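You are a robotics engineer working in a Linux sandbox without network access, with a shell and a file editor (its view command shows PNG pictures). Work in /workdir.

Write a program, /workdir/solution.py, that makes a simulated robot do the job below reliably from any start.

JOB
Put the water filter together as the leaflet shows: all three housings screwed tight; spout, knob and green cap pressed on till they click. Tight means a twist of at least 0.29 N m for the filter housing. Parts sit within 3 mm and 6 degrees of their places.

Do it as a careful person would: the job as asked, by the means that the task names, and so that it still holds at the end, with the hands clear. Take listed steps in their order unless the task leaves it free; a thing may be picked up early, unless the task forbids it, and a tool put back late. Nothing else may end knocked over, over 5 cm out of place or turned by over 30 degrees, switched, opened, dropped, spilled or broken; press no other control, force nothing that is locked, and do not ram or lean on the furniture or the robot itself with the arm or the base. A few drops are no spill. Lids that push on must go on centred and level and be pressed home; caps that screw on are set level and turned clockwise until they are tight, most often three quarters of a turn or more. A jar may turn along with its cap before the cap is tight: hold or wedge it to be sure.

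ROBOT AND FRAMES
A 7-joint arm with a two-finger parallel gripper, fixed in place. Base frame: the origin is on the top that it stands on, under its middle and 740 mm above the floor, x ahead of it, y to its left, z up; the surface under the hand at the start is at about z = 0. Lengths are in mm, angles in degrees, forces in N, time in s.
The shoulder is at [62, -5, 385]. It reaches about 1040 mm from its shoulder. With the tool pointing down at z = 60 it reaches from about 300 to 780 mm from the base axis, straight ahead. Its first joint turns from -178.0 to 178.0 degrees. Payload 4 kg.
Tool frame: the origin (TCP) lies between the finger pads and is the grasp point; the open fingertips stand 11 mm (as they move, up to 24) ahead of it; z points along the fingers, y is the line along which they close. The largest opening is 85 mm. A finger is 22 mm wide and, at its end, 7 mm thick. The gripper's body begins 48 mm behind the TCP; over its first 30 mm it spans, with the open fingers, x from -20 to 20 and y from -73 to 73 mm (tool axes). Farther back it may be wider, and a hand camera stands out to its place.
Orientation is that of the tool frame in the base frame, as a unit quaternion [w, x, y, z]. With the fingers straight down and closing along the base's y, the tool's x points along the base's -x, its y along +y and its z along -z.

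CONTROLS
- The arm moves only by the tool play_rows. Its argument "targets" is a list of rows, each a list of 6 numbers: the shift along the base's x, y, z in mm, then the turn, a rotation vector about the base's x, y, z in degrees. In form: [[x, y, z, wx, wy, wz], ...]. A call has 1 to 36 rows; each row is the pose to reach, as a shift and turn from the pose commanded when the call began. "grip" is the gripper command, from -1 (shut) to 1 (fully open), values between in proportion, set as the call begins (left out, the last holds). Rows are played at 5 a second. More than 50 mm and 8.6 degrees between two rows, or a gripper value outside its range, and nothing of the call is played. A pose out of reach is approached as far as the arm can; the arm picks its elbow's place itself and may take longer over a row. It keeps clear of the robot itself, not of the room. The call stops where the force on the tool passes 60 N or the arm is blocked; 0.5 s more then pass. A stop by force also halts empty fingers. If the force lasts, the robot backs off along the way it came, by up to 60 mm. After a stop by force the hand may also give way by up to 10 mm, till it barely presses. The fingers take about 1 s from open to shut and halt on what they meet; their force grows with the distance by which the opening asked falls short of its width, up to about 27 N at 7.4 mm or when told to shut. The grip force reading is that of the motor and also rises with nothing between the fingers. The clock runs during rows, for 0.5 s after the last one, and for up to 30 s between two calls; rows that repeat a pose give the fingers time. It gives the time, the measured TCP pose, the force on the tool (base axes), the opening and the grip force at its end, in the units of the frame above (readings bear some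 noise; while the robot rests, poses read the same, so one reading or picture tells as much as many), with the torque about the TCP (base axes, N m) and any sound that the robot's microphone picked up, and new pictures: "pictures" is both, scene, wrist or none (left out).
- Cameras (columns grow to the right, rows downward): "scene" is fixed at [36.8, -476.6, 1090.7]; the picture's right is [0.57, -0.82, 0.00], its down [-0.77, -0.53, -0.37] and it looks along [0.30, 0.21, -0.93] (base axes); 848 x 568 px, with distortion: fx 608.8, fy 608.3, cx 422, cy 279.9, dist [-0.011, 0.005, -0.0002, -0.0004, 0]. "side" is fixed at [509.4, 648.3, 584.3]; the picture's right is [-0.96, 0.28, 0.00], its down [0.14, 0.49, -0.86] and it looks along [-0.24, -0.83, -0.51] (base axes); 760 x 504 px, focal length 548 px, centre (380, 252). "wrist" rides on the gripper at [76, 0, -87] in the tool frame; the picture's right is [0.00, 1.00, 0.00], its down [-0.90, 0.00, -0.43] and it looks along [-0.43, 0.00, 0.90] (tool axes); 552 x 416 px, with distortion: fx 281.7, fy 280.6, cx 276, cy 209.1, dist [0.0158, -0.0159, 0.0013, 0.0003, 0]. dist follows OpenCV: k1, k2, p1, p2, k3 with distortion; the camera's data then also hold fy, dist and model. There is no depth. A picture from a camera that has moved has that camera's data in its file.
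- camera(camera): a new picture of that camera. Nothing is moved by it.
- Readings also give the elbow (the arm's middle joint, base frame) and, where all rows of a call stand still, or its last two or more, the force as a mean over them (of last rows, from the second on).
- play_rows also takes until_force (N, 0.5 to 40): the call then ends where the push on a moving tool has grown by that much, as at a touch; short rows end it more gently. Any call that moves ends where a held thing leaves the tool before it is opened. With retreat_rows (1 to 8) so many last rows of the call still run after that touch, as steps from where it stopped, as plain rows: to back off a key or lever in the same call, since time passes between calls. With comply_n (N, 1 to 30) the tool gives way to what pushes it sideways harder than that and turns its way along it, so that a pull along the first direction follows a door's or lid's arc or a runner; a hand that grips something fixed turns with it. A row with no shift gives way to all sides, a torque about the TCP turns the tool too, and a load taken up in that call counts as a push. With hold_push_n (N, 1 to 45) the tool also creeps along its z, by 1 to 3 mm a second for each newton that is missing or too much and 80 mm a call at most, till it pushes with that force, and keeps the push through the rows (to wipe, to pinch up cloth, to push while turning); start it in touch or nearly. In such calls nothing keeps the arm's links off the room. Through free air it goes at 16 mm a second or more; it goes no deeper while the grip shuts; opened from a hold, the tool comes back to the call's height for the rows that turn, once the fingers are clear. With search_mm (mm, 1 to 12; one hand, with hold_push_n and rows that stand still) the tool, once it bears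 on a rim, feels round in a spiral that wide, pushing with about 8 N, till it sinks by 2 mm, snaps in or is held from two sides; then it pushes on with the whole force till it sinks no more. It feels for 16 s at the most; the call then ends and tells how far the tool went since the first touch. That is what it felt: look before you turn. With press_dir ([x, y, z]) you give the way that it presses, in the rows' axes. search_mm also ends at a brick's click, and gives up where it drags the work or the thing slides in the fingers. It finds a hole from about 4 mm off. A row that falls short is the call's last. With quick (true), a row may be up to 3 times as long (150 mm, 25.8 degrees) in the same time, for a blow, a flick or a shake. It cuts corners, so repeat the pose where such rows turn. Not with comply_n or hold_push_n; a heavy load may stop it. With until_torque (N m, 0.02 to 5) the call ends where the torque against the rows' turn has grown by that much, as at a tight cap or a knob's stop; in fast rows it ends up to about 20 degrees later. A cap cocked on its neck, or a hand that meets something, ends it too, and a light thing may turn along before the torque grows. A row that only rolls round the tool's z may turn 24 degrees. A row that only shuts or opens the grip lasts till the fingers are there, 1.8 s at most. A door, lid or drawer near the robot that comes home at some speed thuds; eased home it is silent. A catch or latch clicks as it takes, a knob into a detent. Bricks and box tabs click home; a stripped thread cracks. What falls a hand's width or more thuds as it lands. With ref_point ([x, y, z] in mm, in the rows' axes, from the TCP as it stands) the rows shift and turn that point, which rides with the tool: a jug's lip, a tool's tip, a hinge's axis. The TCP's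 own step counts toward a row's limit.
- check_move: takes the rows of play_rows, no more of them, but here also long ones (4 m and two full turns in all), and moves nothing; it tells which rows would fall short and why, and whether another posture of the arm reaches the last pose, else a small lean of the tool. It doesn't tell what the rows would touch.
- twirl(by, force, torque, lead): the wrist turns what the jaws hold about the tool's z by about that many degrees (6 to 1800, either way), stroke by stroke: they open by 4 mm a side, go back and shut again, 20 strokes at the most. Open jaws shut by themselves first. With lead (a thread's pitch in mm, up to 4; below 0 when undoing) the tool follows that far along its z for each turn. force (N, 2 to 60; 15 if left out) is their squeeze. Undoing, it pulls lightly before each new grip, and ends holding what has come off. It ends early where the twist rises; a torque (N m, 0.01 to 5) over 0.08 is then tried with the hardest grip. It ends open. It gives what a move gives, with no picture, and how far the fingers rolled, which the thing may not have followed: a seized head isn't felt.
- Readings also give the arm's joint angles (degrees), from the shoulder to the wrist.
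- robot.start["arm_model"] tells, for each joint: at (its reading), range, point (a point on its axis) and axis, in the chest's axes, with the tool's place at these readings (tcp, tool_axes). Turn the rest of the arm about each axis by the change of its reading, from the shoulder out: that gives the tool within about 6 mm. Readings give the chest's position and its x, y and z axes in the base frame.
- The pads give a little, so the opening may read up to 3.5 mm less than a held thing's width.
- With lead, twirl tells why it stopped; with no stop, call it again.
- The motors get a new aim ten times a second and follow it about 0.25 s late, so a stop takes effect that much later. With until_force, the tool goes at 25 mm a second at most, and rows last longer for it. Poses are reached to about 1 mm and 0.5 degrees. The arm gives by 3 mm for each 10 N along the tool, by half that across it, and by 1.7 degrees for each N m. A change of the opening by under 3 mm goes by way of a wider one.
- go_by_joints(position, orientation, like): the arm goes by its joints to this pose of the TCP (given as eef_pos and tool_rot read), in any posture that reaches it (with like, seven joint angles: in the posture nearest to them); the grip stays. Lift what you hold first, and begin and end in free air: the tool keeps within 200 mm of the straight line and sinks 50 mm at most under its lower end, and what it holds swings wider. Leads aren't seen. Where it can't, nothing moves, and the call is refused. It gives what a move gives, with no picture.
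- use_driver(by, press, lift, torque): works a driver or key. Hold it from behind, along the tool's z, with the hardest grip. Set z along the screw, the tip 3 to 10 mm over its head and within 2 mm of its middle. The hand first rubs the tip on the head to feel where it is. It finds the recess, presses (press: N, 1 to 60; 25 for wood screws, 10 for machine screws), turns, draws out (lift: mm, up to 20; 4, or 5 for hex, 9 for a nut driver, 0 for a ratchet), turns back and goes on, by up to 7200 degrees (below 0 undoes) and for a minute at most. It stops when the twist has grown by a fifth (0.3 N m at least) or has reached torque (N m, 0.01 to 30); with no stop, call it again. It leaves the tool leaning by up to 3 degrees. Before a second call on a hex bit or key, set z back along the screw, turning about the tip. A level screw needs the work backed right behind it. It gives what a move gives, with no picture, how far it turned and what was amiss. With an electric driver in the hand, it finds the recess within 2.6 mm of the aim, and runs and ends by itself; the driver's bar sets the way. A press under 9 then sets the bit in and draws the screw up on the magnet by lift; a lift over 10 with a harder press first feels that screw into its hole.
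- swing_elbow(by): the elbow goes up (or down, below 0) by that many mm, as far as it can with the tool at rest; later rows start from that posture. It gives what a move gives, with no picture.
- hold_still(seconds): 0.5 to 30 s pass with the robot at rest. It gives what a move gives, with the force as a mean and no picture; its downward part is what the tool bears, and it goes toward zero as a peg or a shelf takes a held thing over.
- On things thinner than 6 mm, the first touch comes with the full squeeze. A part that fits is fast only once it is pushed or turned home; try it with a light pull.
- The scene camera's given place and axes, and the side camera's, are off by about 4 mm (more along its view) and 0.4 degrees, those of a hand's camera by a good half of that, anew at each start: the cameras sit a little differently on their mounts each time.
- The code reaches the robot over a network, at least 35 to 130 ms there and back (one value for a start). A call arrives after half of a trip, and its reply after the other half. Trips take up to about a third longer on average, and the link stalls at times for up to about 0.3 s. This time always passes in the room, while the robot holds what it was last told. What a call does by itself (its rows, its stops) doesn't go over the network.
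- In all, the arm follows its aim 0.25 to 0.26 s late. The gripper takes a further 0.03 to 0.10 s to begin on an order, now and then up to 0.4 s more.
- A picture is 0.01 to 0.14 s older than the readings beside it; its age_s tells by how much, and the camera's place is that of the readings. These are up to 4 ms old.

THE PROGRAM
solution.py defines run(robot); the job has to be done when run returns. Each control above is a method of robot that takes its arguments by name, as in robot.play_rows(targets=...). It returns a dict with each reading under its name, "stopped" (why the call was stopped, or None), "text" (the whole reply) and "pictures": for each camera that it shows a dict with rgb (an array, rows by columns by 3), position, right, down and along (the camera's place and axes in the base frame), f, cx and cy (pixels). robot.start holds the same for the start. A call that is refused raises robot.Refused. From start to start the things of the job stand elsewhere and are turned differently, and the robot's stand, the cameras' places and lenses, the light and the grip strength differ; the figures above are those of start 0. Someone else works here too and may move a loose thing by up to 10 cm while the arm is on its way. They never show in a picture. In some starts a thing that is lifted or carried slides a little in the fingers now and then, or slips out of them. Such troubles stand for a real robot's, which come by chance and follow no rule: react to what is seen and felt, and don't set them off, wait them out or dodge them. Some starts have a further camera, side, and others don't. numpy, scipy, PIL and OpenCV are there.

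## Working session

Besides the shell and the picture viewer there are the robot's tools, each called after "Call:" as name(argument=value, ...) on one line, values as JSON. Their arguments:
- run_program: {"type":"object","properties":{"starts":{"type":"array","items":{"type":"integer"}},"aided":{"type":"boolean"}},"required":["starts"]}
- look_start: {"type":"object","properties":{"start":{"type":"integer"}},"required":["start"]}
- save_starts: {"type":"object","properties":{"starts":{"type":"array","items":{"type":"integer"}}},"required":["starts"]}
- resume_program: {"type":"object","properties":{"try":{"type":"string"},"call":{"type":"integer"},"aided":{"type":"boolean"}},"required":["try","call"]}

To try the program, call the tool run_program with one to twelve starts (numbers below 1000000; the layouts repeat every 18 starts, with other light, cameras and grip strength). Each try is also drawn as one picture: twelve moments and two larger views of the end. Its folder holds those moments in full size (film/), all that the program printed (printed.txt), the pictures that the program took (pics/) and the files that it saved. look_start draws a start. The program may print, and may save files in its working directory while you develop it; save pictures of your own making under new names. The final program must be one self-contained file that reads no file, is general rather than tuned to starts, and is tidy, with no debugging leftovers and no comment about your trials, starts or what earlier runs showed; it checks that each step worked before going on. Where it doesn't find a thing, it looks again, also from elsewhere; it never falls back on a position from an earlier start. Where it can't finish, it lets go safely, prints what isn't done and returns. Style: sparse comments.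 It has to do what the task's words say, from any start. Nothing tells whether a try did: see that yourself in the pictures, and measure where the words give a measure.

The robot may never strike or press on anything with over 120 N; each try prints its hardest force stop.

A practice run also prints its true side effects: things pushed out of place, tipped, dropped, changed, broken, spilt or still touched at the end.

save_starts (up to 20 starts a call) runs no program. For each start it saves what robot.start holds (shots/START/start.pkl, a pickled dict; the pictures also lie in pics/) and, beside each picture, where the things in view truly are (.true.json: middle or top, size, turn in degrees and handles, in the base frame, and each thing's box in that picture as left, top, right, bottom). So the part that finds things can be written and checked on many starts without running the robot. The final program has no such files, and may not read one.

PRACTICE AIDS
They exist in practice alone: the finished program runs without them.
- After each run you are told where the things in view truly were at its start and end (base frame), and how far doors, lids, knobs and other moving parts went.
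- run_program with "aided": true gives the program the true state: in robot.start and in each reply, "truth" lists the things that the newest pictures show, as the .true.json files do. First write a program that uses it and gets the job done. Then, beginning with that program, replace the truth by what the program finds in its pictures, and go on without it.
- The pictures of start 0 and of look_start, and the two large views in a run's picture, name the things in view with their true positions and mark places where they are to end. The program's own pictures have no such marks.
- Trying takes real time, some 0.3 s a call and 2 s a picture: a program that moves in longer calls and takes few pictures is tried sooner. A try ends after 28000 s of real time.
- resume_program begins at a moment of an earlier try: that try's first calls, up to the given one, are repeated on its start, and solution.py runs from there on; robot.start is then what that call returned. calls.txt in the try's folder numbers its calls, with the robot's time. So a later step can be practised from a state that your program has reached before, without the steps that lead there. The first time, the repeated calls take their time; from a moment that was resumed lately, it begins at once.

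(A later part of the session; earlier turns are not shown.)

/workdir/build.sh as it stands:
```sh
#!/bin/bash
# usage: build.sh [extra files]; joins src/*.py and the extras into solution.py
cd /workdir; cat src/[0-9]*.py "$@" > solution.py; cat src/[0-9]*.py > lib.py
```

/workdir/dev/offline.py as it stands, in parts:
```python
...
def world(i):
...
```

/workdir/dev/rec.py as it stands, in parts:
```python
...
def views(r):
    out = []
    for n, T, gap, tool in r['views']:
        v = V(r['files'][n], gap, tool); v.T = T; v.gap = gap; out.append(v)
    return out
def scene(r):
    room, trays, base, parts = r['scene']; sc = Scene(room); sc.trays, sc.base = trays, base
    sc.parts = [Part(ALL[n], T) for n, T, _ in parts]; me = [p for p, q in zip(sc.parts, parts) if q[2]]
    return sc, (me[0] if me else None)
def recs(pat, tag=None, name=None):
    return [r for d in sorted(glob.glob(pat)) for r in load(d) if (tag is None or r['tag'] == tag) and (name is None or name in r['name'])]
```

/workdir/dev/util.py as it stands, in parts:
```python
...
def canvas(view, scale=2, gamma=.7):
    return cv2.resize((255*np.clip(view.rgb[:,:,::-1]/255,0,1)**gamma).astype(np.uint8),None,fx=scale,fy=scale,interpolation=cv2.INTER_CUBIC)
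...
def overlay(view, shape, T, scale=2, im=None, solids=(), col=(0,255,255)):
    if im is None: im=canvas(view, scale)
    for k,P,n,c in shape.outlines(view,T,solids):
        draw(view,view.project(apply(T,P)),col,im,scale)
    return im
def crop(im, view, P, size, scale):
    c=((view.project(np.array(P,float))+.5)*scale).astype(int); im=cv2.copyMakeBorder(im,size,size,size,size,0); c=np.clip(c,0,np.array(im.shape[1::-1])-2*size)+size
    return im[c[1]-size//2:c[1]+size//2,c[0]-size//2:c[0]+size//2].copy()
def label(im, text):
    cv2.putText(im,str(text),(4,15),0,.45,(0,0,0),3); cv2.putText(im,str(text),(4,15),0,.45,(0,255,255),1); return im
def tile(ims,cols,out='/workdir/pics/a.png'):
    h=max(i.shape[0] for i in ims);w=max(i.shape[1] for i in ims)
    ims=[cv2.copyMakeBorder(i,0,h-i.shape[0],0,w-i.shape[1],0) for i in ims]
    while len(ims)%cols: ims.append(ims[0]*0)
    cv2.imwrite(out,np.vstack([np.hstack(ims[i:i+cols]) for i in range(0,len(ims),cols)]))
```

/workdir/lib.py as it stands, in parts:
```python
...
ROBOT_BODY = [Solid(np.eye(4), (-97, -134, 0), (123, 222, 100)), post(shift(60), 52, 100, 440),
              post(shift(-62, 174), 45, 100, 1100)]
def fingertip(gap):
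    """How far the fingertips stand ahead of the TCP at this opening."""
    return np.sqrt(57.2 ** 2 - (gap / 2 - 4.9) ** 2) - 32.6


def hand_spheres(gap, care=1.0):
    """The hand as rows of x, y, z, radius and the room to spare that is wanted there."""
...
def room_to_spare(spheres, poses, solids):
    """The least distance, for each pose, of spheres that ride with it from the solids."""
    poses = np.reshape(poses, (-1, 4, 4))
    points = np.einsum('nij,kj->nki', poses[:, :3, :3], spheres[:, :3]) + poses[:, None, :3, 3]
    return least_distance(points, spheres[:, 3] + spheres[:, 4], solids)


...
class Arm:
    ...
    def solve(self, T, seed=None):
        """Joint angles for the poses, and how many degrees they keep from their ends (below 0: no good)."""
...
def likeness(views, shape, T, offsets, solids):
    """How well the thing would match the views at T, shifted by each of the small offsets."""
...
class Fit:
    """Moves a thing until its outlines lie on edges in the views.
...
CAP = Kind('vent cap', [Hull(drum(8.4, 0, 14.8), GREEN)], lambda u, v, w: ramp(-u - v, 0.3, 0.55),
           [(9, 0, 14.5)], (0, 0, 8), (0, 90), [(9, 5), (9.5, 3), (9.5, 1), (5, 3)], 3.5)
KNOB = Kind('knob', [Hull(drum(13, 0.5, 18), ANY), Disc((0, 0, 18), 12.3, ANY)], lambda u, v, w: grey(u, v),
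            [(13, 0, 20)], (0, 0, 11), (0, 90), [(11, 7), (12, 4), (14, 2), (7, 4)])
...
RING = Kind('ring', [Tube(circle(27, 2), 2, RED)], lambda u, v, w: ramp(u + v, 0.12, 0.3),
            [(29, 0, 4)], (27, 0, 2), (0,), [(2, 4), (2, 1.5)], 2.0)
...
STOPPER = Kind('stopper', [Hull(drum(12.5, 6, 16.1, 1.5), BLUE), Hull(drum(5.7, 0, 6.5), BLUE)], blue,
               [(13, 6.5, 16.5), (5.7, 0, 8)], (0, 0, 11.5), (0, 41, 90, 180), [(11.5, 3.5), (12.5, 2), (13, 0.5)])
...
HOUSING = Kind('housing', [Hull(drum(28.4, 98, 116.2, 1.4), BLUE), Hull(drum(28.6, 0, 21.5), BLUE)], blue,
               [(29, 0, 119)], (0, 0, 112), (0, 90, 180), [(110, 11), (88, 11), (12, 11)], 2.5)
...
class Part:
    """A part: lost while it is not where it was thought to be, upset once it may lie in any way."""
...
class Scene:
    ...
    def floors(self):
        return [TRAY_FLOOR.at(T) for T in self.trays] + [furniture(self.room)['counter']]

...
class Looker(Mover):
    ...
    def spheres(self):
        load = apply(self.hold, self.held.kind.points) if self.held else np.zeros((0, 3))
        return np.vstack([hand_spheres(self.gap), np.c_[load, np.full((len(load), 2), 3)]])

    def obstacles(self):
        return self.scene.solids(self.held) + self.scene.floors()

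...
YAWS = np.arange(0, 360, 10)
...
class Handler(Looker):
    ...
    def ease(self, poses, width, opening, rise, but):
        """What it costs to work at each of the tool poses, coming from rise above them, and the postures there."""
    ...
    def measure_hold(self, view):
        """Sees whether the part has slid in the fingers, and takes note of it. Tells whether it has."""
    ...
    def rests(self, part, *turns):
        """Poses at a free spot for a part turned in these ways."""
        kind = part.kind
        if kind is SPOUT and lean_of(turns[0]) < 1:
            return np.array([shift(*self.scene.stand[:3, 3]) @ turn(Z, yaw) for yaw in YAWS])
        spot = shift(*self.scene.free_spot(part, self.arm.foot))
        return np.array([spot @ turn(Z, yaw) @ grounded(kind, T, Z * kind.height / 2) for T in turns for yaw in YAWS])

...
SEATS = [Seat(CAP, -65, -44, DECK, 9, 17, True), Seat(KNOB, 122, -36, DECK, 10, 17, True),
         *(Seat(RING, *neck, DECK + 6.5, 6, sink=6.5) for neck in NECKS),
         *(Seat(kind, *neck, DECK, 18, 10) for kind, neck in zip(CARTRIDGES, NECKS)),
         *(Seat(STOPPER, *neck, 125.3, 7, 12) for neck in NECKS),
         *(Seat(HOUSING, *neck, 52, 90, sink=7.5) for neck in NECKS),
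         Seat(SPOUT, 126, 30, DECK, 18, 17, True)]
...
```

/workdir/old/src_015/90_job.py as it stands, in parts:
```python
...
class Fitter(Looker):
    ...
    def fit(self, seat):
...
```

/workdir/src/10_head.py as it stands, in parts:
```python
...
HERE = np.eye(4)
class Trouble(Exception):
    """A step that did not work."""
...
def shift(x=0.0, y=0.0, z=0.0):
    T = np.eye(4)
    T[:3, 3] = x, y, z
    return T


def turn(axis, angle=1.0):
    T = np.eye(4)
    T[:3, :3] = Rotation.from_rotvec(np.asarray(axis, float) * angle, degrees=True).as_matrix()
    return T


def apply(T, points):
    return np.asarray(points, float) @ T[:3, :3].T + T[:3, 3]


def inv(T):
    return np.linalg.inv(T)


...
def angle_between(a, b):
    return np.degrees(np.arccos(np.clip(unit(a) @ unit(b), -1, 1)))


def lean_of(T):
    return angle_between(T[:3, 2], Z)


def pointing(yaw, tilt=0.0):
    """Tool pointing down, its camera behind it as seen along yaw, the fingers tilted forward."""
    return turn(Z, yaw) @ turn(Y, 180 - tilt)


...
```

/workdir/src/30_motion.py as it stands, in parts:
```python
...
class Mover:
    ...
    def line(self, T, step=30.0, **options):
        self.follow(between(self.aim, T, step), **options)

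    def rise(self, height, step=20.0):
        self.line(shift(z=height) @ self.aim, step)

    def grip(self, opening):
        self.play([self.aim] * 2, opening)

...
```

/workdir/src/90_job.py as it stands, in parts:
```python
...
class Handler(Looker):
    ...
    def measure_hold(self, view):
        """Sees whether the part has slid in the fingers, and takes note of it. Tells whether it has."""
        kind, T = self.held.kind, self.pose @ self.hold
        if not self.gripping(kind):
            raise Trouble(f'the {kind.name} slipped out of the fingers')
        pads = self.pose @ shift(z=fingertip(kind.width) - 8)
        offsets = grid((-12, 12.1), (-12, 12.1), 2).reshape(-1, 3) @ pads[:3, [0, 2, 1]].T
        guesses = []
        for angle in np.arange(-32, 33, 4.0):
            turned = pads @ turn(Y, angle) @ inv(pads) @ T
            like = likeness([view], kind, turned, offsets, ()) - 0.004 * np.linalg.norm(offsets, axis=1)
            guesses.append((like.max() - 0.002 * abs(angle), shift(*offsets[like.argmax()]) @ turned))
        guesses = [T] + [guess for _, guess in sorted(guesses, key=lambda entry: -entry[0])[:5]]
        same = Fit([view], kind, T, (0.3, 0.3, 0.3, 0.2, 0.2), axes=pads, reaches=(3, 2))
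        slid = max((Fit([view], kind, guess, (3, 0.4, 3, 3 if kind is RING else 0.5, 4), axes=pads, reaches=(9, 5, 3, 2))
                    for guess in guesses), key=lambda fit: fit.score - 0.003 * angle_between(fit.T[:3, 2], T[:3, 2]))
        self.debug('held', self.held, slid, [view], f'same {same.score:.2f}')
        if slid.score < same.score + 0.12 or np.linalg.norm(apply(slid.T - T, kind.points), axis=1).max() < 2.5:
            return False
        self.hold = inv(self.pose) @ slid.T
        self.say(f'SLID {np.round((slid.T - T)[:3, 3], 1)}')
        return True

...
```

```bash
            if self.inspect(part, [shift(z=up) @ home for up in (0, 4, 8)]):
                return
        elif part.kind is SPOUT:
            last, part.T = part.T, scene.stand
            if self.inspect(part):
                return
            part.T, part.upset = last, True
        self.find_again(part)

    def advance(self, seat):
        """Fits a part to the seat, or else does something toward that."""
        scene = self.scene
        for part in scene.parts:
            if part.lost:
                return self.look_for(part)
        goals = seat.goals(scene.base)
        loose = [part for part in scene.parts if part.kind is seat.kind and not part.seat]
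        part = loose[0]
        if len(loose) > 1:
            part = min(loose, key=lambda part: -NO_GOOD * (self.on_seat(part) is seat)
                       + (self.plan_grasp(part, goals, seat.entry) or [NO_GOOD])[0])
        if part.kind in (KNOB, STOPPER, SPOUT) and not part.upset and not self.inspect(part):
            raise Trouble(f'the {part.kind.name} is not where it was')
        lift = max(45, seat.entry + 20) if self.on_seat(part) else 45
        if lean_of(part.T) < 50 and (grasp := self.plan_grasp(part, goals, seat.entry)):
            self.pick(part, grasp, lift)
            return self.insert(seat)
        moves = [(part, [HERE]), (part, [turn(Y, 90), turn(Y, -90)])]
        moves += [(other, [HERE]) for other in sorted(scene.others(part), key=lambda p: np.linalg.norm(p.middle - part.middle))
                  if not other.seat and other.kind is not SPOUT and np.linalg.norm(other.middle - part.middle) < 150]
        for mover, turns in moves:
            goals = self.rests(mover, *turns)
            if grasp := self.plan_grasp(mover, goals, 15):
                self.say(f'MOVE {mover.kind.name} from lean {lean_of(mover.T):.0f} to {lean_of(goals[0]):.0f} cost {grasp.cost:.0f}')
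                self.pick(mover, grasp, lift)
                return self.set_down(goals)
        part.lost = True
        raise Trouble(f'the {part.kind.name} is out of reach')

    def recover(self):
        """Gets the hand free and empty."""
        part = self.held
        if part and self.gripping(part.kind):
            return self.put_aside()
        if part:
            part.T, part.lost, part.upset, self.held = self.pose @ self.hold, True, True, None
            self.note(self.robot.hold_still(seconds=2))
        self.aim = self.pose
        self.rise(max(0, min(80, 190 - self.aim[2, 3])))

    def work(self):
        troubled, tries = False, collections.Counter()
        while seats := self.open_seats():
            tries[seats[0]] += 1
            if tries[seats[0]] > 16:
                raise Hopeless(f'the {seats[0].kind.name} could not be fitted')
            try:
                if troubled:
                    self.recover()
                troubled = False
                self.advance(seats[0])
            except Trouble as trouble:
                print(f'Trying again, as {trouble}.')
                troubled = True
E
sed -i 's/^import contextlib/import collections\nimport contextlib/' src/10_head.py
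python3 - <<'E'
s=open('/workdir/dev/hook.py').read()
s=s.replace("def debug(s, tag, part, fit, views):","def debug(s, tag, part, fit, views, more=''):")
s=s.replace("if hasattr(fit, 'like'): line += f' like {fit.like:.2f}'","if hasattr(fit, 'worth'): line += f' worth {fit.worth:.2f}'\n        line += ' ' + more")
s=s.replace("[(p.kind.name, p.T, p is part) for p in s.scene.parts]","[(p.kind.name, p.T, p is part) for p in s.scene.parts if p is part or not p.lost]")
s=s.replace("[k.name for k in m.missing()]","[p.kind.name for p in m.scene.parts if p.lost]")
s=s.replace("""        for seat in SEATS:
            print(seat.kind.name.upper(), m.robot.n, m.reply['clock'])
            m.fit(seat)
""","""        m.work()
""")
s=s.replace("    def say(s, text):","""    def advance(s, seat):
        print(seat.kind.name.upper(), s.robot.n, s.reply['clock']); return super().advance(seat)
    def say(s, text):""")
s=s.replace("    m = Dev(Spy(robot))","    m = globals().get('Test', Dev)(Spy(robot))")
open('/workdir/dev/hook.py','w').write(s)
s=open('/workdir/dev/offline.py').read()
s=s.replace("sc.parts.append(Part(SPOUT, sc.stand()))","sc.stand = sc.spout_stand(); sc.parts.append(Part(SPOUT, sc.stand))").replace("resting(KINDS[k], [41])[(i * 5) % 24]","resting(KINDS[k], 41)[0][(i * 5) % 24]")
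s=s.replace("goal = m.scene.base @ seat.place","goal = m.scene.base @ seat.place; goals = seat.goals(m.scene.base)").replace("plans = [m.plan_grasp(p, goal, seat.entry) for p in loose]","plans = [m.plan_grasp(p, goals, seat.entry) or (1e4, None, 0, 0, 0) for p in loose]").replace("c, T, q, o = plans[k]","c, T, q, o, _ = plans[k]")
open('/workdir/dev/offline.py','w').write(s)
E
./build.sh dev/hook.py; (python3 -m dev.offline 0 1 2 3 4 5 6 7 8 > /tmp/o1 &  python3 -m dev.offline 9 10 11 12 13 14 15 16 17 > /tmp/o2; wait); cat /tmp/o1 /tmp/o2
```

```text
0 ven:95/7 kno:129/7 rin:34/7 rin:55/7 rin:80/22 sed:17/0 car:53/15 min:2/0 sto:51/7 sto:46/0 sto:83/26 hou:13/0 hou:3/0 hou:3/0 spo:52/5 41
1 ven:32/0 kno:14/0 rin:21/0 rin:39/7 rin:61/15 sed:7/0 car:4/0 min:2/0 sto:18/0 sto:23/0 sto:46/7 hou:2/0 hou:1/0 hou:1/0 spo:48/5 26
2 ven:24/7 kno:87/22 rin:9/0 rin:18/0 rin:33/0 sed:1/0 car:9/0 min:24/0 sto:15/0 sto:22/0 sto:63/7 hou:2/0 hou:6/0 hou:22/0 spo:41/1 21
3 ven:68/22 kno:116/15 rin:9/0 rin:27/0 rin:38/0 sed:2/0 car:18/0 min:30/0 sto:15/0 sto:30/0 sto:53/7 hou:2/0 hou:14/0 hou:37/15 spo:37/1 24
4 ven:51/7 kno:7/0 rin:40/7 rin:41/15 rin:62/15 sed:28/0 car:20/0 min:20/7 sto:40/0 sto:31/0 sto:18/0 hou:23/0 hou:14/0 hou:8/0 spo:58/13 24
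5 ven:32/7 kno:29/0 rin:9/0 rin:18/0 rin:19/0 sed:21/0 car:9/0 min:10/0 sto:15/0 sto:21/0 sto:25/0 hou:1/0 hou:5/0 hou:8/0 spo:13/1 16
6 ven:9/0 kno:21/7 rin:34/0 rin:12/0 rin:8/0 sed:25/0 car:4/0 min:1/0 sto:35/0 sto:15/0 sto:60/14 hou:21/0 hou:4/0 hou:37/7 spo:69/5 24
7 ven:21/0 kno:16/0 rin:30/0 rin:55/7 rin:81/22 sed:2/0 car:2/0 min:25/7 sto:16/0 sto:27/0 sto:XXXX hou:3/0 hou:3/0 hou:14/0 spo:69/5 25
8 ven:10/0 kno:38/7 rin:21/0 rin:41/7 rin:61/15 sed:12/0 car:30/0 min:47/7 sto:23/0 sto:44/0 sto:63/7 hou:6/0 hou:25/0 hou:40/7 spo:150/31 24
9 ven:39/7 kno:25/7 rin:50/15 rin:45/7 rin:41/7 sed:42/7 car:37/7 min:20/0 sto:65/7 sto:55/0 sto:47/7 hou:37/7 hou:29/0 hou:15/0 spo:24/1 36
10 ven:39/0 kno:6/0 rin:24/0 rin:41/7 rin:63/15 sed:10/0 car:18/7 min:1/0 sto:24/0 sto:44/7 sto:51/7 hou:6/0 hou:3/0 hou:2/0 spo:40/1 27
11 ven:89/7 kno:6/0 rin:33/7 rin:53/7 rin:79/22 sed:21/7 car:4/0 min:34/14 sto:29/0 sto:32/0 sto:67/15 hou:12/0 hou:1/0 hou:1/0 spo:51/5 30
12 ven:37/0 kno:5/0 rin:23/0 rin:41/7 rin:63/15 sed:19/7 car:101/29 min:1/0 sto:20/0 sto:15/0 sto:36/0 hou:6/0 hou:2/0 hou:17/7 spo:40/1 24
13 ven:58/7 kno:47/7 rin:10/0 rin:24/0 rin:30/0 sed:2/0 car:15/0 min:21/0 sto:15/0 sto:26/0 sto:32/0 hou:3/0 hou:14/0 hou:21/0 spo:19/1 17
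14 ven:4/0 kno:25/7 rin:9/0 rin:10/0 rin:39/14 sed:17/7 car:1/0 min:51/22 sto:16/0 sto:16/0 sto:104/19 hou:1/0 hou:1/0 hou:37/7 spo:57/1 23
15 ven:68/22 kno:56/14 rin:9/0 rin:9/0 rin:39/14 sed:1/0 car:1/0 min:47/22 sto:14/0 sto:18/0 sto:60/14 hou:1/0 hou:2/0 hou:36/7 spo:33/1 29
16 ven:6/0 kno:74/0 rin:9/0 rin:10/0 rin:24/7 sed:49/22 car:10/0 min:32/15 sto:15/0 sto:15/0 sto:40/7 hou:2/0 hou:9/0 hou:12/0 spo:30/1 21
17 ven:85/22 kno:15/0 rin:82/22 rin:50/15 rin:100/15 sed:51/7 car:38/7 min:17/0 sto:69/7 sto:57/0 sto:63/14 hou:43/7 hou:30/0 hou:15/0 spo:53/5 29
```

```bash
cd /workdir && cat > dev/holdtest.py <<'E'
from dev.rec import *
import sys
class H(Handler):
    def __init__(s): pass
    def debug(s, tag, part, fit, views, more=''): s.info = f'{fit.score:.2f} {more}'
    def say(s, t): pass
rng = np.random.default_rng(0); pat = sys.argv[1]
for name in sys.argv[2:]:
    res = []
    for r in recs(pat, 'held', name)[:12]:
        v = views(r)[0]; kind = r['kind']
        for trial in range(3):
            h = H(); h.pose, h.gap = v.tool, kind.width; h.held = Part(kind, r['prior'])
            pads = v.tool @ shift(z=fingertip(kind.width) - 8)
            big = kind.height > 30
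            d = np.zeros(3) if trial == 0 else rng.uniform(-1, 1, 3) * ([6, 8, 22] if big else [4, 3, 15])
            T = pads @ shift(d[0], 0, d[1]) @ turn(Y, d[2]) @ inv(pads) @ r['prior']
            h.hold = inv(h.pose) @ T
            slid = h.measure_hold(v); E = inv(r['prior']) @ h.pose @ h.hold
            res.append((trial > 0, slid, np.linalg.norm(E[:2, 3]), abs(E[2, 3]), lean_of(E)))
            if (trial == 0 and slid) or res[-1][2] > 3.5 or res[-1][3] > 3.5: print('  ', r['dir'][5:], name, np.round(d, 1), slid, np.round(res[-1][2:], 1), h.info)
    res = np.array(res); p = res[res[:, 0] > 0]
    print(name, 'false', int(res[res[:, 0] == 0, 1].sum()), '/', len(res) // 3, 'seen', int(p[:, 1].sum()), '/', len(p), 'median', np.round(np.median(p[:, 2:], 0), 1), 'max', np.round(p[:, 2:].max(0), 1), flush=True)
E
time (python3 -m dev.holdtest 'runs/01[45]_*' vent knob ring stopper > /tmp/o1 & python3 -m dev.holdtest 'runs/01[45]_*' sediment carbon mineral housing > /tmp/o2; wait); cat /tmp/o1 /tmp/o2
```

```text
   014_start5 vent [0. 0. 0.] True [0.7 1.8 3.7] 0.66 same 0.53
   015_start14 vent [0. 0. 0.] True [1.3 1.  3.2] 0.86 same 0.72
vent false 2 / 7 seen 10 / 14 median [1.  1.1 5.4] max [ 2.1  2.8 13.8]
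   014_start5 knob [0. 0. 0.] True [1.4 1.4 2.5] 0.92 same 0.74
   015_start0 knob [ -2.1   2.3 -13.2] True [ 1.2  5.3 12.3] 0.74 same 0.39
   015_start1 knob [0. 0. 0.] True [0.3 1.9 2. ] 0.91 same 0.76
   015_start1 knob [  2.4  -1.6 -13.4] True [ 0.6  5.  15.8] 0.82 same 0.43
   015_start7 knob [0. 0. 0.] True [0.7 2.1 3. ] 0.88 same 0.55
knob false 3 / 6 seen 9 / 12 median [0.9 1.6 2.5] max [ 2.6  5.3 15.8]
   014_start5 ring [0. 0. 0.] True [0.9 0.9 2.8] 0.88 same 0.59
   015_start0 ring [0. 0. 0.] True [1.8 0.6 3.7] 0.82 same 0.36
   015_start0 ring [0. 0. 0.] True [1.5 0.6 3.3] 0.78 same 0.40
   015_start0 ring [0. 0. 0.] True [2.  2.1 7.7] 0.90 same 0.18
   015_start12 ring [0. 0. 0.] True [1.7 0.2 3.1] 0.90 same 0.36
   015_start12 ring [0. 0. 0.] True [1.2 0.4 4.6] 0.90 same 0.34
ring false 6 / 12 seen 24 / 24 median [1.1 0.7 2.6] max [2.1 2.2 7.8]
   014_start5 stopper [ -3.9  -0.8 -12.6] True [ 3.8  0.8 12. ] 0.86 same 0.16
   015_start0 stopper [0. 0. 0.] True [0.2 2.7 1.6] 0.69 same 0.20
   015_start0 stopper [0. 0. 0.] True [ 0.1  0.9 10.8] 0.61 same 0.28
   015_start1 stopper [0. 0. 0.] True [2.9 0.9 8.2] 0.71 same 0.56
   015_start1 stopper [-2.5  1.  -9.1] True [ 4.2  0.4 16.1] 0.77 same 0.20
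   015_start12 stopper [0. 0. 0.] True [2.8 0.6 8.4] 0.78 same 0.59
   015_start12 stopper [ -2.6  -0.7 -13.1] True [ 3.6  1.2 13.6] 0.72 same 0.24
stopper false 4 / 12 seen 20 / 24 median [1.6 0.7 3.7] max [ 4.2  2.5 16.1]
   015_start14 sediment [ 1.4 -1.9 21.9] True [6.4 8.5 7.7] 0.55 same 0.20
   015_start14 sediment [5.8 3.  6.6] True [1.9 8.  0.6] 0.49 same 0.23
   015_start7 sediment [  2.3  -1.8 -16.1] True [15.5  9.3 17. ] 0.56 same 0.32
   015_start7 sediment [ 2.7  0.4 -8.3] True [17.5  9.2  6. ] 0.51 same 0.33
sediment false 0 / 6 seen 12 / 12 median [1.1 1.4 0.4] max [17.5  9.3 17. ]
carbon false 0 / 6 seen 12 / 12 median [0.3 1.1 0.4] max [1.1 2.  4.7]
   015_start14 mineral [  3.9  -0.3 -11.8] True [4.8 2.6 3.6] 0.61 same 0.12
mineral false 0 / 6 seen 12 / 12 median [0.5 0.5 0.2] max [4.8 2.6 3.6]
   015_start0 housing [-1.   5.1  5.6] True [3.6 0.7 1.5] 0.54 same 0.20
   015_start1 housing [ -1.1   6.6 -20.1] True [46.   3.4 24.2] 0.49 same 0.18
   015_start14 housing [0. 0. 0.] True [2.3 1.7 0.6] 0.66 same 0.49
housing false 1 / 12 seen 24 / 24 median [1.1 1.  0.3] max [46.   3.4 24.2]
real	0m16.087s
user	0m28.048s
sys	0m0.103s
```

```bash
cd /workdir && python3 - <<'E'
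s=open('src/90_job.py').read()
a=s.index("        guesses = []\n        for angle"); b=s.index("        self.debug('held'")
s=s[:a]+'''        squat = kind in (CAP, KNOB, STOPPER)  # Their lean does not show, and pressing rights it.
        guesses = []
        for angle in [0] if squat else np.arange(-30, 31, 2):
            turned = pads @ turn(Y, angle) @ inv(pads) @ T
            like = likeness([view], kind, turned, offsets, ()) - 0.004 * np.linalg.norm(offsets, axis=1)
            guesses.append((like.max() - 0.002 * abs(angle), shift(*offsets[like.argmax()]) @ turned))
        guesses = [T] + [guess for _, guess in sorted(guesses, key=lambda entry: -entry[0])[:8]]
        same = Fit([view], kind, T, (0.3, 0.3, 0.3, 0.2, 0.2), axes=pads, reaches=(3, 2))
        leeway = (2, 0.4, 1) if squat else (2, 0.4, 1, 3, 4) if kind is RING else (3, 0.4, 3, 0.5, 3)
        slid = max((Fit([view], kind, guess, leeway, axes=pads, reaches=(9, 5, 3, 2)) for guess in guesses),
                   key=lambda fit: fit.score - 0.003 * angle_between(fit.T[:3, 2], T[:3, 2]))
'''+s[b:]
open('src/90_job.py','w').write(s)
E
./build.sh dev/hook.py; sed -i 's/\[4, 3, 15\]/[4, 3, 15 if kind is RING else 0]/' dev/holdtest.py
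time (python3 -m dev.holdtest 'runs/01[45]_*' vent knob ring stopper > /tmp/o1 & python3 -m dev.holdtest 'runs/01[45]_*' sediment carbon mineral housing > /tmp/o2; wait); cat /tmp/o1 /tmp/o2
python3 - <<'E'
from dev.rec import *
ims=[]
for name,ix in (('sediment',(4,5)),('mineral',(4,))):
    R=recs('runs/01[45]_*','held',name)
    for i in ix:
        r=R[i]
        v=views(r)[0]; im=overlay(v,r['kind'],r['prior'],1.5)
        ims.append(label(crop(im,v,apply(v.tool,(0,0,25)),330,1.5),r['dir'][5:]))
tile(ims,3)
E
```

```text
vent false 0 / 7 seen 5 / 14 median [1.2 0.8 0. ] max [2.6 2.3 0. ]
knob false 0 / 6 seen 5 / 12 median [1.1 1.6 0. ] max [3.1 2.9 0. ]
   014_start5 ring [0. 0. 0.] True [0.4 1.5 1.9] 0.86 same 0.69
   015_start0 ring [0. 0. 0.] True [1.5 0.2 3.4] 0.83 same 0.36
   015_start0 ring [0. 0. 0.] True [2.3 1.9 7.9] 0.89 same 0.18
   015_start12 ring [0. 0. 0.] True [1.2 0.4 4.7] 0.91 same 0.34
ring false 4 / 12 seen 24 / 24 median [1.  0.5 2.8] max [2.9 2.4 8. ]
   014_start5 stopper [ 3.6 -2.2  0. ] False [3.6 2.2 0. ] 0.70 same 0.05
   015_start0 stopper [0. 0. 0.] True [0.6 3.  0. ] 0.69 same 0.20
   015_start1 stopper [0. 0. 0.] True [0.1 2.9 0. ] 0.71 same 0.01
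stopper false 2 / 12 seen 11 / 24 median [0.9 1.4 0. ] max [3.6 3.5 0. ]
   015_start14 sediment [ 1.4 -1.9 21.9] True [7.4 2.2 5.6] 0.56 same 0.20
   015_start14 sediment [5.8 3.  6.6] True [6.3 8.1 5.6] 0.50 same 0.23
   015_start7 sediment [  2.3  -1.8 -16.1] True [15.5  9.3 17. ] 0.56 same 0.32
   015_start7 sediment [ 2.7  0.4 -8.3] True [11.7  6.4  3.9] 0.55 same 0.33
sediment false 0 / 6 seen 12 / 12 median [1.1 1.4 0.5] max [15.5  9.3 17. ]
carbon false 0 / 6 seen 12 / 12 median [0.3 1.2 0.4] max [1.1 2.  4.5]
   015_start14 mineral [  3.9  -0.3 -11.8] True [0.  3.7 0.8] 0.74 same 0.12
mineral false 0 / 6 seen 12 / 12 median [0.4 0.5 0.2] max [0.7 3.7 0.8]
   014_start5 housing [ -5.7   3.5 -21.3] True [45.1  5.1 24.5] 0.49 same 0.19
   015_start0 housing [-1.   5.1  5.6] True [3.6 0.8 1.5] 0.55 same 0.20
   015_start1 housing [ -1.1   6.6 -20.1] True [51.   4.9 26.8] 0.46 same 0.18
   015_start14 housing [0. 0. 0.] True [2.3 1.7 0.6] 0.67 same 0.49
housing false 1 / 12 seen 24 / 24 median [1.1 1.2 0.3] max [51.   5.1 26.8]
real	0m20.948s
user	0m28.106s
sys	0m0.120s
```

View /workdir/pics/a.png

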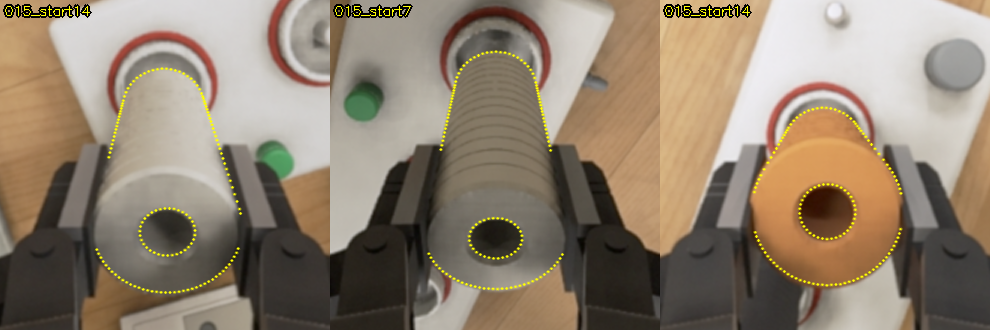

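```bash
cd /workdir && python3 - <<'E'
s=open('src/90_job.py').read()
a=s.index("        guesses = []\n        for angle"); b=s.index("        self.debug('held'")
s=s[:a]+'''        leeway = (2, 0.4, 1) if squat else (2, 0.4, 1, 3, 4) if kind is RING else (3, 0.4, 3, 0.5, 3)
        fits = []
        for angle in [0] if squat else np.arange(-30, 31, 3):
            turned = pads @ turn(Y, angle) @ inv(pads) @ T
            like = likeness([view], kind, turned, offsets, ()) - 0.004 * np.linalg.norm(offsets, axis=1)
            fits += [Fit([view], kind, guess, leeway, axes=pads, reaches=(12, 8, 5, 3, 2))
                     for guess in (turned, shift(*offsets[like.argmax()]) @ turned)]
        slid = max(fits, key=lambda fit: fit.score + 0.3 * likeness([view], kind, fit.T, np.zeros((1, 3)), ())[0]
                   - 0.002 * angle_between(fit.T[:3, 2], T[:3, 2]))
        same = Fit([view], kind, T, (0.3, 0.3, 0.3, 0.2, 0.2), axes=pads, reaches=(3, 2))
'''+s[b:]
open('src/90_job.py','w').write(s)
E
./build.sh dev/hook.py; sed -i 's/range(3):/range(5):/; s/len(res) \/\/ 3/len(res) \/\/ 5/' dev/holdtest.py
time (python3 -m dev.holdtest 'runs/01[45]_*' ring sediment carbon > /tmp/o1 & python3 -m dev.holdtest 'runs/01[45]_*'  mineral housing > /tmp/o2; wait); cat /tmp/o1 /tmp/o2
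```

```text
   014_start5 ring [0. 0. 0.] True [0.4 1.6 1.9] 0.85 same 0.69
   015_start0 ring [0. 0. 0.] True [1.5 0.3 3.6] 0.84 same 0.36
   015_start0 ring [0. 0. 0.] True [2.1 2.  7.6] 0.91 same 0.18
   015_start12 ring [0. 0. 0.] True [1.3 0.3 4.8] 0.91 same 0.34
ring false 4 / 12 seen 46 / 48 median [1.2 0.7 2.7] max [2.7 1.9 7.9]
sediment false 0 / 6 seen 24 / 24 median [0.4 1.1 0.4] max [1.4 1.7 0.7]
carbon false 0 / 6 seen 24 / 24 median [0.3 1.2 0.4] max [1.1 2.5 0.9]
   015_start14 mineral [-2.  -5.6 -2.2] True [0.1 3.7 0.8] 0.75 same 0.07
   015_start14 mineral [  3.6  -4.3 -19.7] True [0.  3.9 0.8] 0.74 same 0.14
mineral false 0 / 6 seen 24 / 24 median [0.4 0.5 0.3] max [0.7 3.9 0.8]
   015_start14 housing [0. 0. 0.] True [2.3 1.7 0.5] 0.66 same 0.49
   015_start14 housing [ 2.7 -6.6 -4.6] True [5.5 0.4 2.6] 0.60 same 0.10
housing false 1 / 12 seen 48 / 48 median [0.9 1.  0.3] max [5.5 1.8 2.6]
real	1m46.139s
user	3m29.497s
sys	0m0.124s
```

```bash
cd /workdir && cat > dev/drop.py <<'E'

class Test(Dev):
    dropped = set()
    def insert(s, seat):
        key = (seat.kind.name, SEATS.index(seat) % 3 == 0 and seat.kind in (HOUSING, STOPPER, RING))
        if key not in s.dropped:
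            s.dropped.add(key); rng = np.random.default_rng(int(s.reply['clock'] * 10))
            s.rise(rng.uniform(10, 50) + 40 * (seat.kind is HOUSING))
            T = s.aim @ turn(Y, rng.choice([-1, 1]) * rng.uniform(15, 40))
            q, spare = s.arm.solve(T, s.joints)
            if spare[0] > 0 and room_to_spare(s.spheres(), T, s.obstacles() + ROBOT_BODY)[0] > 3: s.line(T)
            print('   DROP', s.robot.n, np.round(s.pose[:3, 3]), 'lean', round(lean_of(s.pose @ s.hold)))
            s.grip(85); s.grip(0)
            raise Trouble('test drop')
        return super().insert(seat)
E
./build.sh dev/hook.py dev/drop.py
```

```text
(no output)
```

Call:
run_program(starts=[5,13], aided=true)

```text
start 5: the program ran to its end; ended at 1005 s after 423 calls; force stops 0; side effects: none; picture: runs/016_start5/film.png
truly, at the start (base frame, mm): water filter base middle [360.0, 31.0, 29.0], turned -91.0 degrees; sealing ring middle [219.0, 476.0, 14.0], turned -90.0 degrees; sediment cartridge middle [234.0, 220.0, 46.0], turned 160.0 degrees; cartridge stopper middle [359.0, 400.0, 12.0], turned 12.0 degrees; sealing ring middle [219.0, 395.0, 14.0], turned -90.0 degrees; carbon cartridge middle [318.0, 332.0, 50.0], turned -157.0 degrees; cartridge stopper middle [518.0, 368.0, 8.0], turned 155.0 degrees; sealing ring middle [219.0, 314.0, 14.0], turned -90.0 degrees; mineral cartridge middle [443.0, 227.0, 46.0], turned 142.0 degrees; cartridge stopper middle [151.0, 453.0, 8.0], turned -51.0 degrees; filter housing middle [407.0, -216.0, 64.0], turned -4.0 degrees; filter housing middle [412.0, -336.0, 64.0], turned -75.0 degrees; filter housing middle [575.0, -232.0, 60.0], turned -163.0 degrees; filter spout middle [305.0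, -255.0, 74.0], turned -90.0 degrees; flow knob middle [256.0, -474.0, 10.0], turned 119.0 degrees; vent cap middle [97.0, -307.0, 7.0], turned -155.0 degrees
truly, at the end (base frame, mm): water filter base middle [360.0, 31.0, 29.0], turned -91.0 degrees; sealing ring middle [219.0, 476.0, 14.0], turned -90.0 degrees; sediment cartridge middle [234.0, 220.0, 46.0], turned 160.0 degrees; cartridge stopper middle [359.0, 400.0, 12.0], turned 12.0 degrees; sealing ring middle [219.0, 395.0, 14.0], turned -90.0 degrees; carbon cartridge middle [318.0, 332.0, 50.0], turned -157.0 degrees; cartridge stopper middle [518.0, 368.0, 8.0], turned 155.0 degrees; sealing ring middle [219.0, 314.0, 14.0], turned -90.0 degrees; mineral cartridge middle [443.0, 227.0, 46.0], turned 142.0 degrees; cartridge stopper middle [151.0, 453.0, 8.0], turned -51.0 degrees; filter housing middle [407.0, -216.0, 64.0], turned -4.0 degrees; filter housing middle [412.0, -336.0, 64.0], turned -75.0 degrees; filter housing middle [575.0, -232.0, 60.0], turned -163.0 degrees; filter spout middle [305.0, -255.0, 74.0], turned -90.0 degrees; flow knob middle [256.0, -474.0, 10.0], turned 119.0 degrees; vent cap middle [101.0, -456.0, 9.0], turned -49.0 degrees
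FAIL Hopeless('the vent cap could not be fitted')

start 13: the program ran to its end; ended at 1447 s after 552 calls; force stops 0; side effects: wf vent is still touched; picture: runs/016_start13/film.png
truly, at the start (base frame, mm): water filter base middle [318.0, -116.0, 29.0], turned -130.0 degrees; sealing ring middle [562.0, 252.0, 14.0], turned -135.0 degrees; sediment cartridge middle [714.0, -47.0, 46.0], turned -90.0 degrees; cartridge stopper middle [661.0, 81.0, 12.0], turned 104.0 degrees; sealing ring middle [505.0, 195.0, 14.0], turned -135.0 degrees; carbon cartridge middle [565.0, 1.0, 50.0], turned -109.0 degrees; cartridge stopper middle [498.0, 432.0, 8.0], turned -119.0 degrees; sealing ring middle [448.0, 137.0, 14.0], turned -135.0 degrees; mineral cartridge middle [410.0, 85.0, 46.0], turned 52.0 degrees; cartridge stopper middle [520.0, -118.0, 8.0], turned -66.0 degrees; filter housing middle [-118.0, -391.0, 60.0], turned -64.0 degrees; filter housing middle [-146.0, -247.0, 60.0], turned -60.0 degrees; filter housing middle [311.0, -550.0, 60.0], turned 165.0 degrees; filter spout middle [106.0, -325.0, 74.0], turned -135.0 degrees; flow knob middle [69.0, -447.0, 14.0], turned -143.0 degrees; vent cap middle [115.0, -236.0, 11.0], turned 133.0 degrees
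truly, at the end (base frame, mm): water filter base middle [318.0, -116.0, 29.0], turned -130.0 degrees; sealing ring middle [562.0, 252.0, 14.0], turned -135.0 degrees; sediment cartridge middle [714.0, -47.0, 46.0], turned -90.0 degrees; cartridge stopper middle [661.0, 81.0, 12.0], turned 104.0 degrees; sealing ring middle [505.0, 195.0, 14.0], turned -135.0 degrees; carbon cartridge middle [565.0, 1.0, 50.0], turned -109.0 degrees; cartridge stopper middle [498.0, 432.0, 8.0], turned -119.0 degrees; sealing ring middle [448.0, 137.0, 14.0], turned -135.0 degrees; mineral cartridge middle [410.0, 85.0, 46.0], turned 52.0 degrees; cartridge stopper middle [520.0, -118.0, 8.0], turned -66.0 degrees; filter housing middle [-118.0, -391.0, 60.0], turned -64.0 degrees; filter housing middle [-146.0, -247.0, 60.0], turned -60.0 degrees; filter housing middle [311.0, -550.0, 60.0], turned 165.0 degrees; filter spout middle [105.0, -326.0, 73.0], turned -135.0 degrees; flow knob middle [69.0, -447.0, 14.0], turned -143.0 degrees; vent cap middle [320.0, -33.0, 74.0], turned 33.0 degrees
FAIL Hopeless('the vent cap could not be fitted')
```

```bash
cd /workdir; for d in runs/016_start5 runs/016_start13; do sed 's/  */ /g' $d/log.txt | cut -c1-150 | head -36; echo; done
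```

```text
survey 50.1 mount [ 0.1 -0.9 -0.6] [-0.15 -0.28 0.06] bias [ 0.2 0.7 -0. ] missing []
VENT CAP 22 50.1
 hover vent cap [26] score 0.98 seen 1.0 p [0.6 0.2 0. 0. 0. 0. ] lean 0 err [ 0.5 -0.7 0.2] true tilt 0
 30 95.4 shut gap 17.7 F [ 0.3 -0.1 0.2] 
 DROP 33 [ 99. -309. 96.] lean 19
Trying again, as test drop.
VENT CAP 37 106.6
 again vent cap [40, 42] score 0.85 seen 2.0 p [ 0.5 -0.2 0. 0. 0. 0. ] lean 0 worth 0.77 err [ 0.2 -0.8 0.2] true tilt 180
 inspect vent cap [44, 48, 52, 54] score 0.89 seen 3.2 p [ 0.7 -1. 0. 0. 0. 0. ] lean 0 worth 0.85 err [-0.4 -1.1 0.2] true tilt 180
 54 160.4 hole 0.00 0.96 gap 84.7 F [0.1 0.1 0.1] 
VENT CAP 54 160.4
 54 160.4 MOVE vent cap from lean 180 to 90 cost 195 gap 84.7 F [0.1 0.1 0.1] 
 hover vent cap [59] score 0.61 seen 1.0 p [0.9 0. 0. 0. 0. 0. ] lean 180 err [ 0.6 -1.1 0.6] true tilt 180
 63 183.0 shut gap 17.8 F [ 0.1 -0.9 1.7] 
 held vent cap [69] score 0.78 seen 1.0 p [-0.5 0. -0.5 0. 0. 0. ] lean 90 same 0.57 err [ 0.2 0. -0.5] true tilt 90
 70 197.5 lowered 3: [ 0.4 0.1 -0.1] gap 17.8 F [0.5 0.4 0.8] stop
 inspect vent cap [74, 76, 81, 83] score 0.90 seen 4.0 p [ 2.1 -0.9 0. 0.8 -0.7 9.9] lean 89 worth 0.86 err [-0.2 -0.4 0. ] true tilt 90
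 83 220.6 hole 0.53 0.82 gap 26.2 F [ 0.2 0.2 -0.2] 
VENT CAP 83 220.6
 83 220.6 MOVE vent cap from lean 91 to 90 cost 7 gap 26.2 F [ 0.2 0.2 -0.2] 
 hover vent cap [87] score 0.92 seen 1.0 p [ 0.2 0.5 0. 0. 0. -0.1] lean 91 err [0.2 0.3 0. ] true tilt 90
 94 252.7 shut gap 17.5 F [-0. 0. -0.1] 
 held vent cap [97] score 0.53 seen 1.0 p [-3.8 0. -0.5 0. 0. 0. ] lean 90 same 0.50 err [-3.3 -2.7 -6.9] true tilt 89
 98 259.6 lowered 3: [-0.2 0.6 0.2] gap 17.5 F [0.1 0. 0.4] stop
 inspect vent cap [103, 105, 108, 110] score 0.79 seen 4.0 p [ 1. 0.8 -0. 0.6 -0.4 -2.6] lean 89 worth 0.76 err [-0.1 -0.2 -0. ] true tilt 90
 110 294.4 hole 0.57 0.82 gap 25.6 F [-0.2 0.6 0.1] 
VENT CAP 110 294.4
 110 294.4 MOVE vent cap from lean 91 to 90 cost 4 gap 25.6 F [-0.2 0.6 0.1] 
 hover vent cap [113] score 0.88 seen 1.0 p [ 0.3 0.2 0. 0. 0. -0. ] lean 91 err [ 0.4 0.2 -0. ] true tilt 90
 117 309.6 shut gap 17.6 F [-0. 0. -0.2] 
 held vent cap [120] score 0.54 seen 1.0 p [-3. 0. -0.3 0. 0. 0. ] lean 90 same 0.48 err [-0.1 -0.7 -1.6] true tilt 89
 121 316.7 lowered 3: [-0.2 0.4 -0.4] gap 17.6 F [0.1 0.1 0.6] stop
 inspect vent cap [128, 130, 133, 135] score 0.84 seen 4.0 p [ 2.5 -1.1 -0.1 0.6 -1.3 10.2] lean 89 worth 0.81 err [-0.5 -0.3 -0.1] true tilt 90
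 135 350.1 hole 0.64 0.82 gap 25.5 F [0.1 0.4 0.7] 
VENT CAP 135 350.1
 135 350.1 MOVE vent cap from lean 91 to 90 cost 4 gap 25.5 F [0.1 0.4 0.7] 

survey 115.3 mount [ 0.7 -0.3 0.6] [-0.15 0.18 -0.16] bias [ 0.7 -0.3 0. ] missing []
VENT CAP 34 115.3
 hover vent cap [38] score 0.97 seen 1.0 p [-0.5 -0.3 0. 0. 0. 0. ] lean 0 err [-1.4 -0.1 0.2] true tilt 0
 42 132.3 shut gap 17.8 F [-0.1 -0.4 -0.1] 
 DROP 45 [ 112. -238. 126.] lean 27
 ~ 46 play_rows None thud
Trying again, as test drop.
VENT CAP 49 143.9
 again vent cap [52, 54] score 0.82 seen 2.0 p [ 1. 0.3 -0.1 -0.2 -0.6 -4.2] lean 89 worth 0.74 err [-0.5 0.2 -0.1] true tilt 86
 inspect vent cap [56, 59, 62, 67] score 0.84 seen 4.0 p [ 1.2 -0.9 0.4 1.5 2.4 -7.1] lean 93 worth 0.80 err [-0.7 0.1 0.4] true tilt 86
 67 185.1 hole 0.68 0.82 gap 84.9 F [ 0.4 -0.6 0.4] 
VENT CAP 67 185.1
 67 185.1 MOVE vent cap from lean 87 to 90 cost 88 gap 84.9 F [ 0.4 -0.6 0.4] 
 hover vent cap [72] score 0.90 seen 1.0 p [-0.4 0.2 0. 0. 0. 0.3] lean 87 err [-0.8 0.1 0.3] true tilt 86
 77 216.3 shut gap 17.9 F [-0. 0. -0.1] 
 held vent cap [82] score 0.41 seen 1.0 p [-0.7 0.1 0.4 0. 0. 0. ] lean 90 same 0.31 err [ 0.3 1. -1.3] true tilt 88
 83 228.6 lowered 3: [-1. -0.9 -0.5] gap 17.9 F [ 0. -0.5 1. ] stop
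 inspect vent cap [87, 90, 93, 95] score 0.92 seen 4.0 p [-0.9 -0.3 0.4 0.3 -0.6 -1.1] lean 89 worth 0.88 err [-0.4 0.1 0.4] true tilt 90
 95 257.4 hole 0.72 0.80 gap 25.7 F [ 0.3 -0.1 -0.2] 
VENT CAP 95 257.4
 95 257.4 MOVE vent cap from lean 91 to 90 cost 9 gap 25.7 F [ 0.3 -0.1 -0.2] 
 hover vent cap [100] score 0.89 seen 1.0 p [-0.1 -0.1 0. 0. 0. 0. ] lean 91 err [-0.2 -0. 0.4] true tilt 90
 106 279.2 shut gap 17.4 F [0.1 0.1 0. ] 
 held vent cap [109] score 0.37 seen 0.8 p [ 0.6 -0.1 0.2 0. 0. 0. ] lean 90 same 0.24 err [-0.7 0.6 1.8] true tilt 89
 110 286.0 lowered 3: [-0.2 -0.8 2. ] gap 17.4 F [-1.2 0. 0.1] stop
 inspect vent cap [115, 118, 121, 123] score 0.84 seen 4.0 p [-0.5 -0.6 0.2 0.4 -0.1 0.7] lean 90 worth 0.80 err [-0.2 0.7 0.2] true tilt 90
 123 317.7 hole 0.72 0.81 gap 25.9 F [-0.3 0. -0.4] 
VENT CAP 123 317.7
 123 317.7 MOVE vent cap from lean 90 to 90 cost 9 gap 25.9 F [-0.3 0. -0.4] 
 hover vent cap [127] score 0.86 seen 1.0 p [-0.3 -0.2 0. 0. 0. 0. ] lean 90 err [-0.2 0.5 0.2] true tilt 90
 131 333.5 shut gap 17.5 F [0. 0.1 0. ] 
 held vent cap [134] score 0.36 seen 0.8 p [-0. -0. 0.3 0. 0. 0. ] lean 90 same 0.36 err [ 0.4 -0.1 0. ] true tilt 89
 135 340.3 lowered 3: [ 0.7 -0.2 -0.2] gap 17.5 F [-0.2 -0.6 0.6] stop
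 inspect vent cap [140, 145, 148, 150] score 0.88 seen 4.0 p [-0.8 0. 0.5 1.1 2. 13.3] lean 92 worth 0.84 err [-0.6 0. 0.5] true tilt 86
 150 367.9 hole 0.68 0.82 gap 25.6 F [-0.5 0.1 0.3] 
VENT CAP 150 367.9
```

```bash
cd /workdir && sed 's/  */ /g' runs/016_start13/log.txt | cut -c1-150 | grep -v "inspect\|hover\|shut\|held\|lowered\|^VENT" | sed -n '12,40p'; python3 - <<'E'
from dev.rec import *
ims=[]
for d,ix in (('runs/016_start5',(0,1)),('runs/016_start13',(0,))):
    R=recs(d,'inspect','vent')
    for i in ix:
        r=R[i]
        for v in views(r):
            im=canvas(v,4)
            ims.append(crop(im,v,apply(r['T'],(0,0,7)),200,4))
tile(ims,4)
from dev.offline import world
m=world(5); r=recs('runs/016_start5','inspect','vent')[1]; m.scene,part=scene(r); part.T=r['T']
goals=m.rests(part,HERE); print(goals[0][:3,3], part.T.round(2))
kind=part.kind
for h,d in kind.grips:
    tools=np.array([shift(z=h)@pointing(0,p)@shift(z=d-fingertip(kind.width)) for p in (-52.5,-45,-37.5,37.5,45,52.5)])
    print(h,d,room_to_spare(hand_spheres(kind.width+4,.3),tools,kind.blocks).round(1), room_to_spare(hand_spheres(kind.width),goals[0]@tools,m.scene.floors()).round(1), m.ease((goals[:,None]@tools).reshape(-1,4,4),18,26,40,part)[0].reshape(36,-1).min(0).round(),
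      m.ease((part.T@np.array([turn(Z,a) for a in YAWS])[:,None]@tools).reshape(-1,4,4),18,26,60,part)[0].reshape(36,-1).min(0).round())
E
```

```text
 150 367.9 hole 0.68 0.82 gap 25.6 F [-0.5 0.1 0.3] 
 150 367.9 MOVE vent cap from lean 88 to 90 cost 11 gap 25.6 F [-0.5 0.1 0.3] 
 178 431.1 hole 0.69 0.81 gap 26.3 F [ 0.8 -0.3 0.5] 
 178 431.1 MOVE vent cap from lean 88 to 90 cost 9 gap 26.3 F [ 0.8 -0.3 0.5] 
 202 488.8 hole 0.71 0.77 gap 26.3 F [-0.2 0. 0.1] 
 202 488.8 MOVE vent cap from lean 87 to 90 cost 10 gap 26.3 F [-0.2 0. 0.1] 
 216 515.3 SLID [-1. 0.2 -3.7] gap 18.1 F [ 0. -0.6 -0.2] 
 234 557.0 hole 0.70 0.82 gap 25.4 F [ 0.4 0.4 -0.6] 
 234 557.0 MOVE vent cap from lean 89 to 90 cost 8 gap 25.4 F [ 0.4 0.4 -0.6] 
 263 619.0 hole 0.73 0.82 gap 25.3 F [-0.4 0.8 0. ] 
 263 619.0 MOVE vent cap from lean 92 to 90 cost 10 gap 25.3 F [-0.4 0.8 0. ] 
 289 680.8 hole 0.81 0.81 gap 25.6 F [-0.6 -0.7 -0.1] 
 289 680.8 MOVE vent cap from lean 89 to 0 cost 118 gap 25.6 F [-0.6 -0.7 -0.1] 
 base base [322] score 0.00 seen 0.0 p [-0.1 -0.4 0. 0. 0. 0. ] lean 0 
 327 777.8 felt: [ 2.3 -1.2 8. ] gap 17.4 F [-0. 0.1 7.9] 
 base base [332, 334] score 0.97 seen 1.1 p [-0.1 -0.1 0. 0. 0. -0. ] lean 0 
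 340 825.6 felt: [ 1.7 -1.3 7.9] gap 17.4 F [0.1 0. 7.9] 
 base base [343] score 0.00 seen 0.0 p [-0. -0.5 0. 0. 0. 0. ] lean 0 
 346 850.0 felt: [-0.2 -1.4 7.9] gap 17.4 F [-0.1 0. 8. ] 
Trying again, as the vent cap did not go on.
 base base [370] score 0.00 seen 0.0 p [ 0. -0.2 0. 0. 0. 0.1] lean 0 
 376 919.1 felt: [ 1.6 -0.3 7.9] gap 17.1 F [ 0.1 -0.1 8.1] 
 base base [381, 383] score 1.00 seen 0.2 p [-0.5 0.5 0. 0. 0. -0.1] lean 0 
 391 971.8 felt: [ 2.3 -0. 8.1] gap 17.1 F [ 0. -0.1 7.9] 
 base base [394] score 0.00 seen 0.0 p [ 0.8 -0.8 0. 0. 0. 0.2] lean 0 
 398 998.6 felt: [ 1.1 -1.1 7.8] gap 17.1 F [0. 0. 8.] 
Trying again, as the vent cap did not go on.
 base base [420] score 0.87 seen 0.6 p [ 0.5 -0.9 0. 0. 0. 0.1] lean 0 
 424 1057.7 felt: [ 0.6 -0.8 8.4] gap 18.1 F [-0. -0.3 8. ] 
[ 101.58504627 -456.19514662    0.        ] [[  -0.64   -0.01    0.77   93.2 ]
 [   0.77   -0.02    0.64 -457.03]
 [   0.      1.      0.02    8.9 ]
 [   0.      0.      0.      1.  ]]
9 5 [2. 2. 2. 2. 2. 2.] [ -1.4  -0.9  -0.3  -0.3  -0.9 -12.6] [10000. 10000. 10000. 10000. 10000. 10000.] [10000. 10000. 10000. 10000. 10000. 10000.]
9.5 3 [2. 2. 2. 2. 2. 2.] [  0.4   1.1   1.8   1.8   1.1 -10.8] [   57.    46.    38.    40.    48. 10000.] [   41.    51. 10000. 10000.    45.    38.]
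9.5 1 [2.2 2.1 2.1 2.1 2.1 2.2] [ 1.6  2.5  3.4  3.4  2.5 -9.6] [   56.    46.    38.    40.    48. 10000.] [   41.    50. 10000.    57.    45.    38.]
5 3 [2. 2. 2. 2. 2. 2.] [ -4.1  -3.4  -2.7  -2.7  -3.4 -15.3] [10000. 10000. 10000. 10000. 10000. 10000.] [   42.    51. 10000. 10000.    45.    38.]
```

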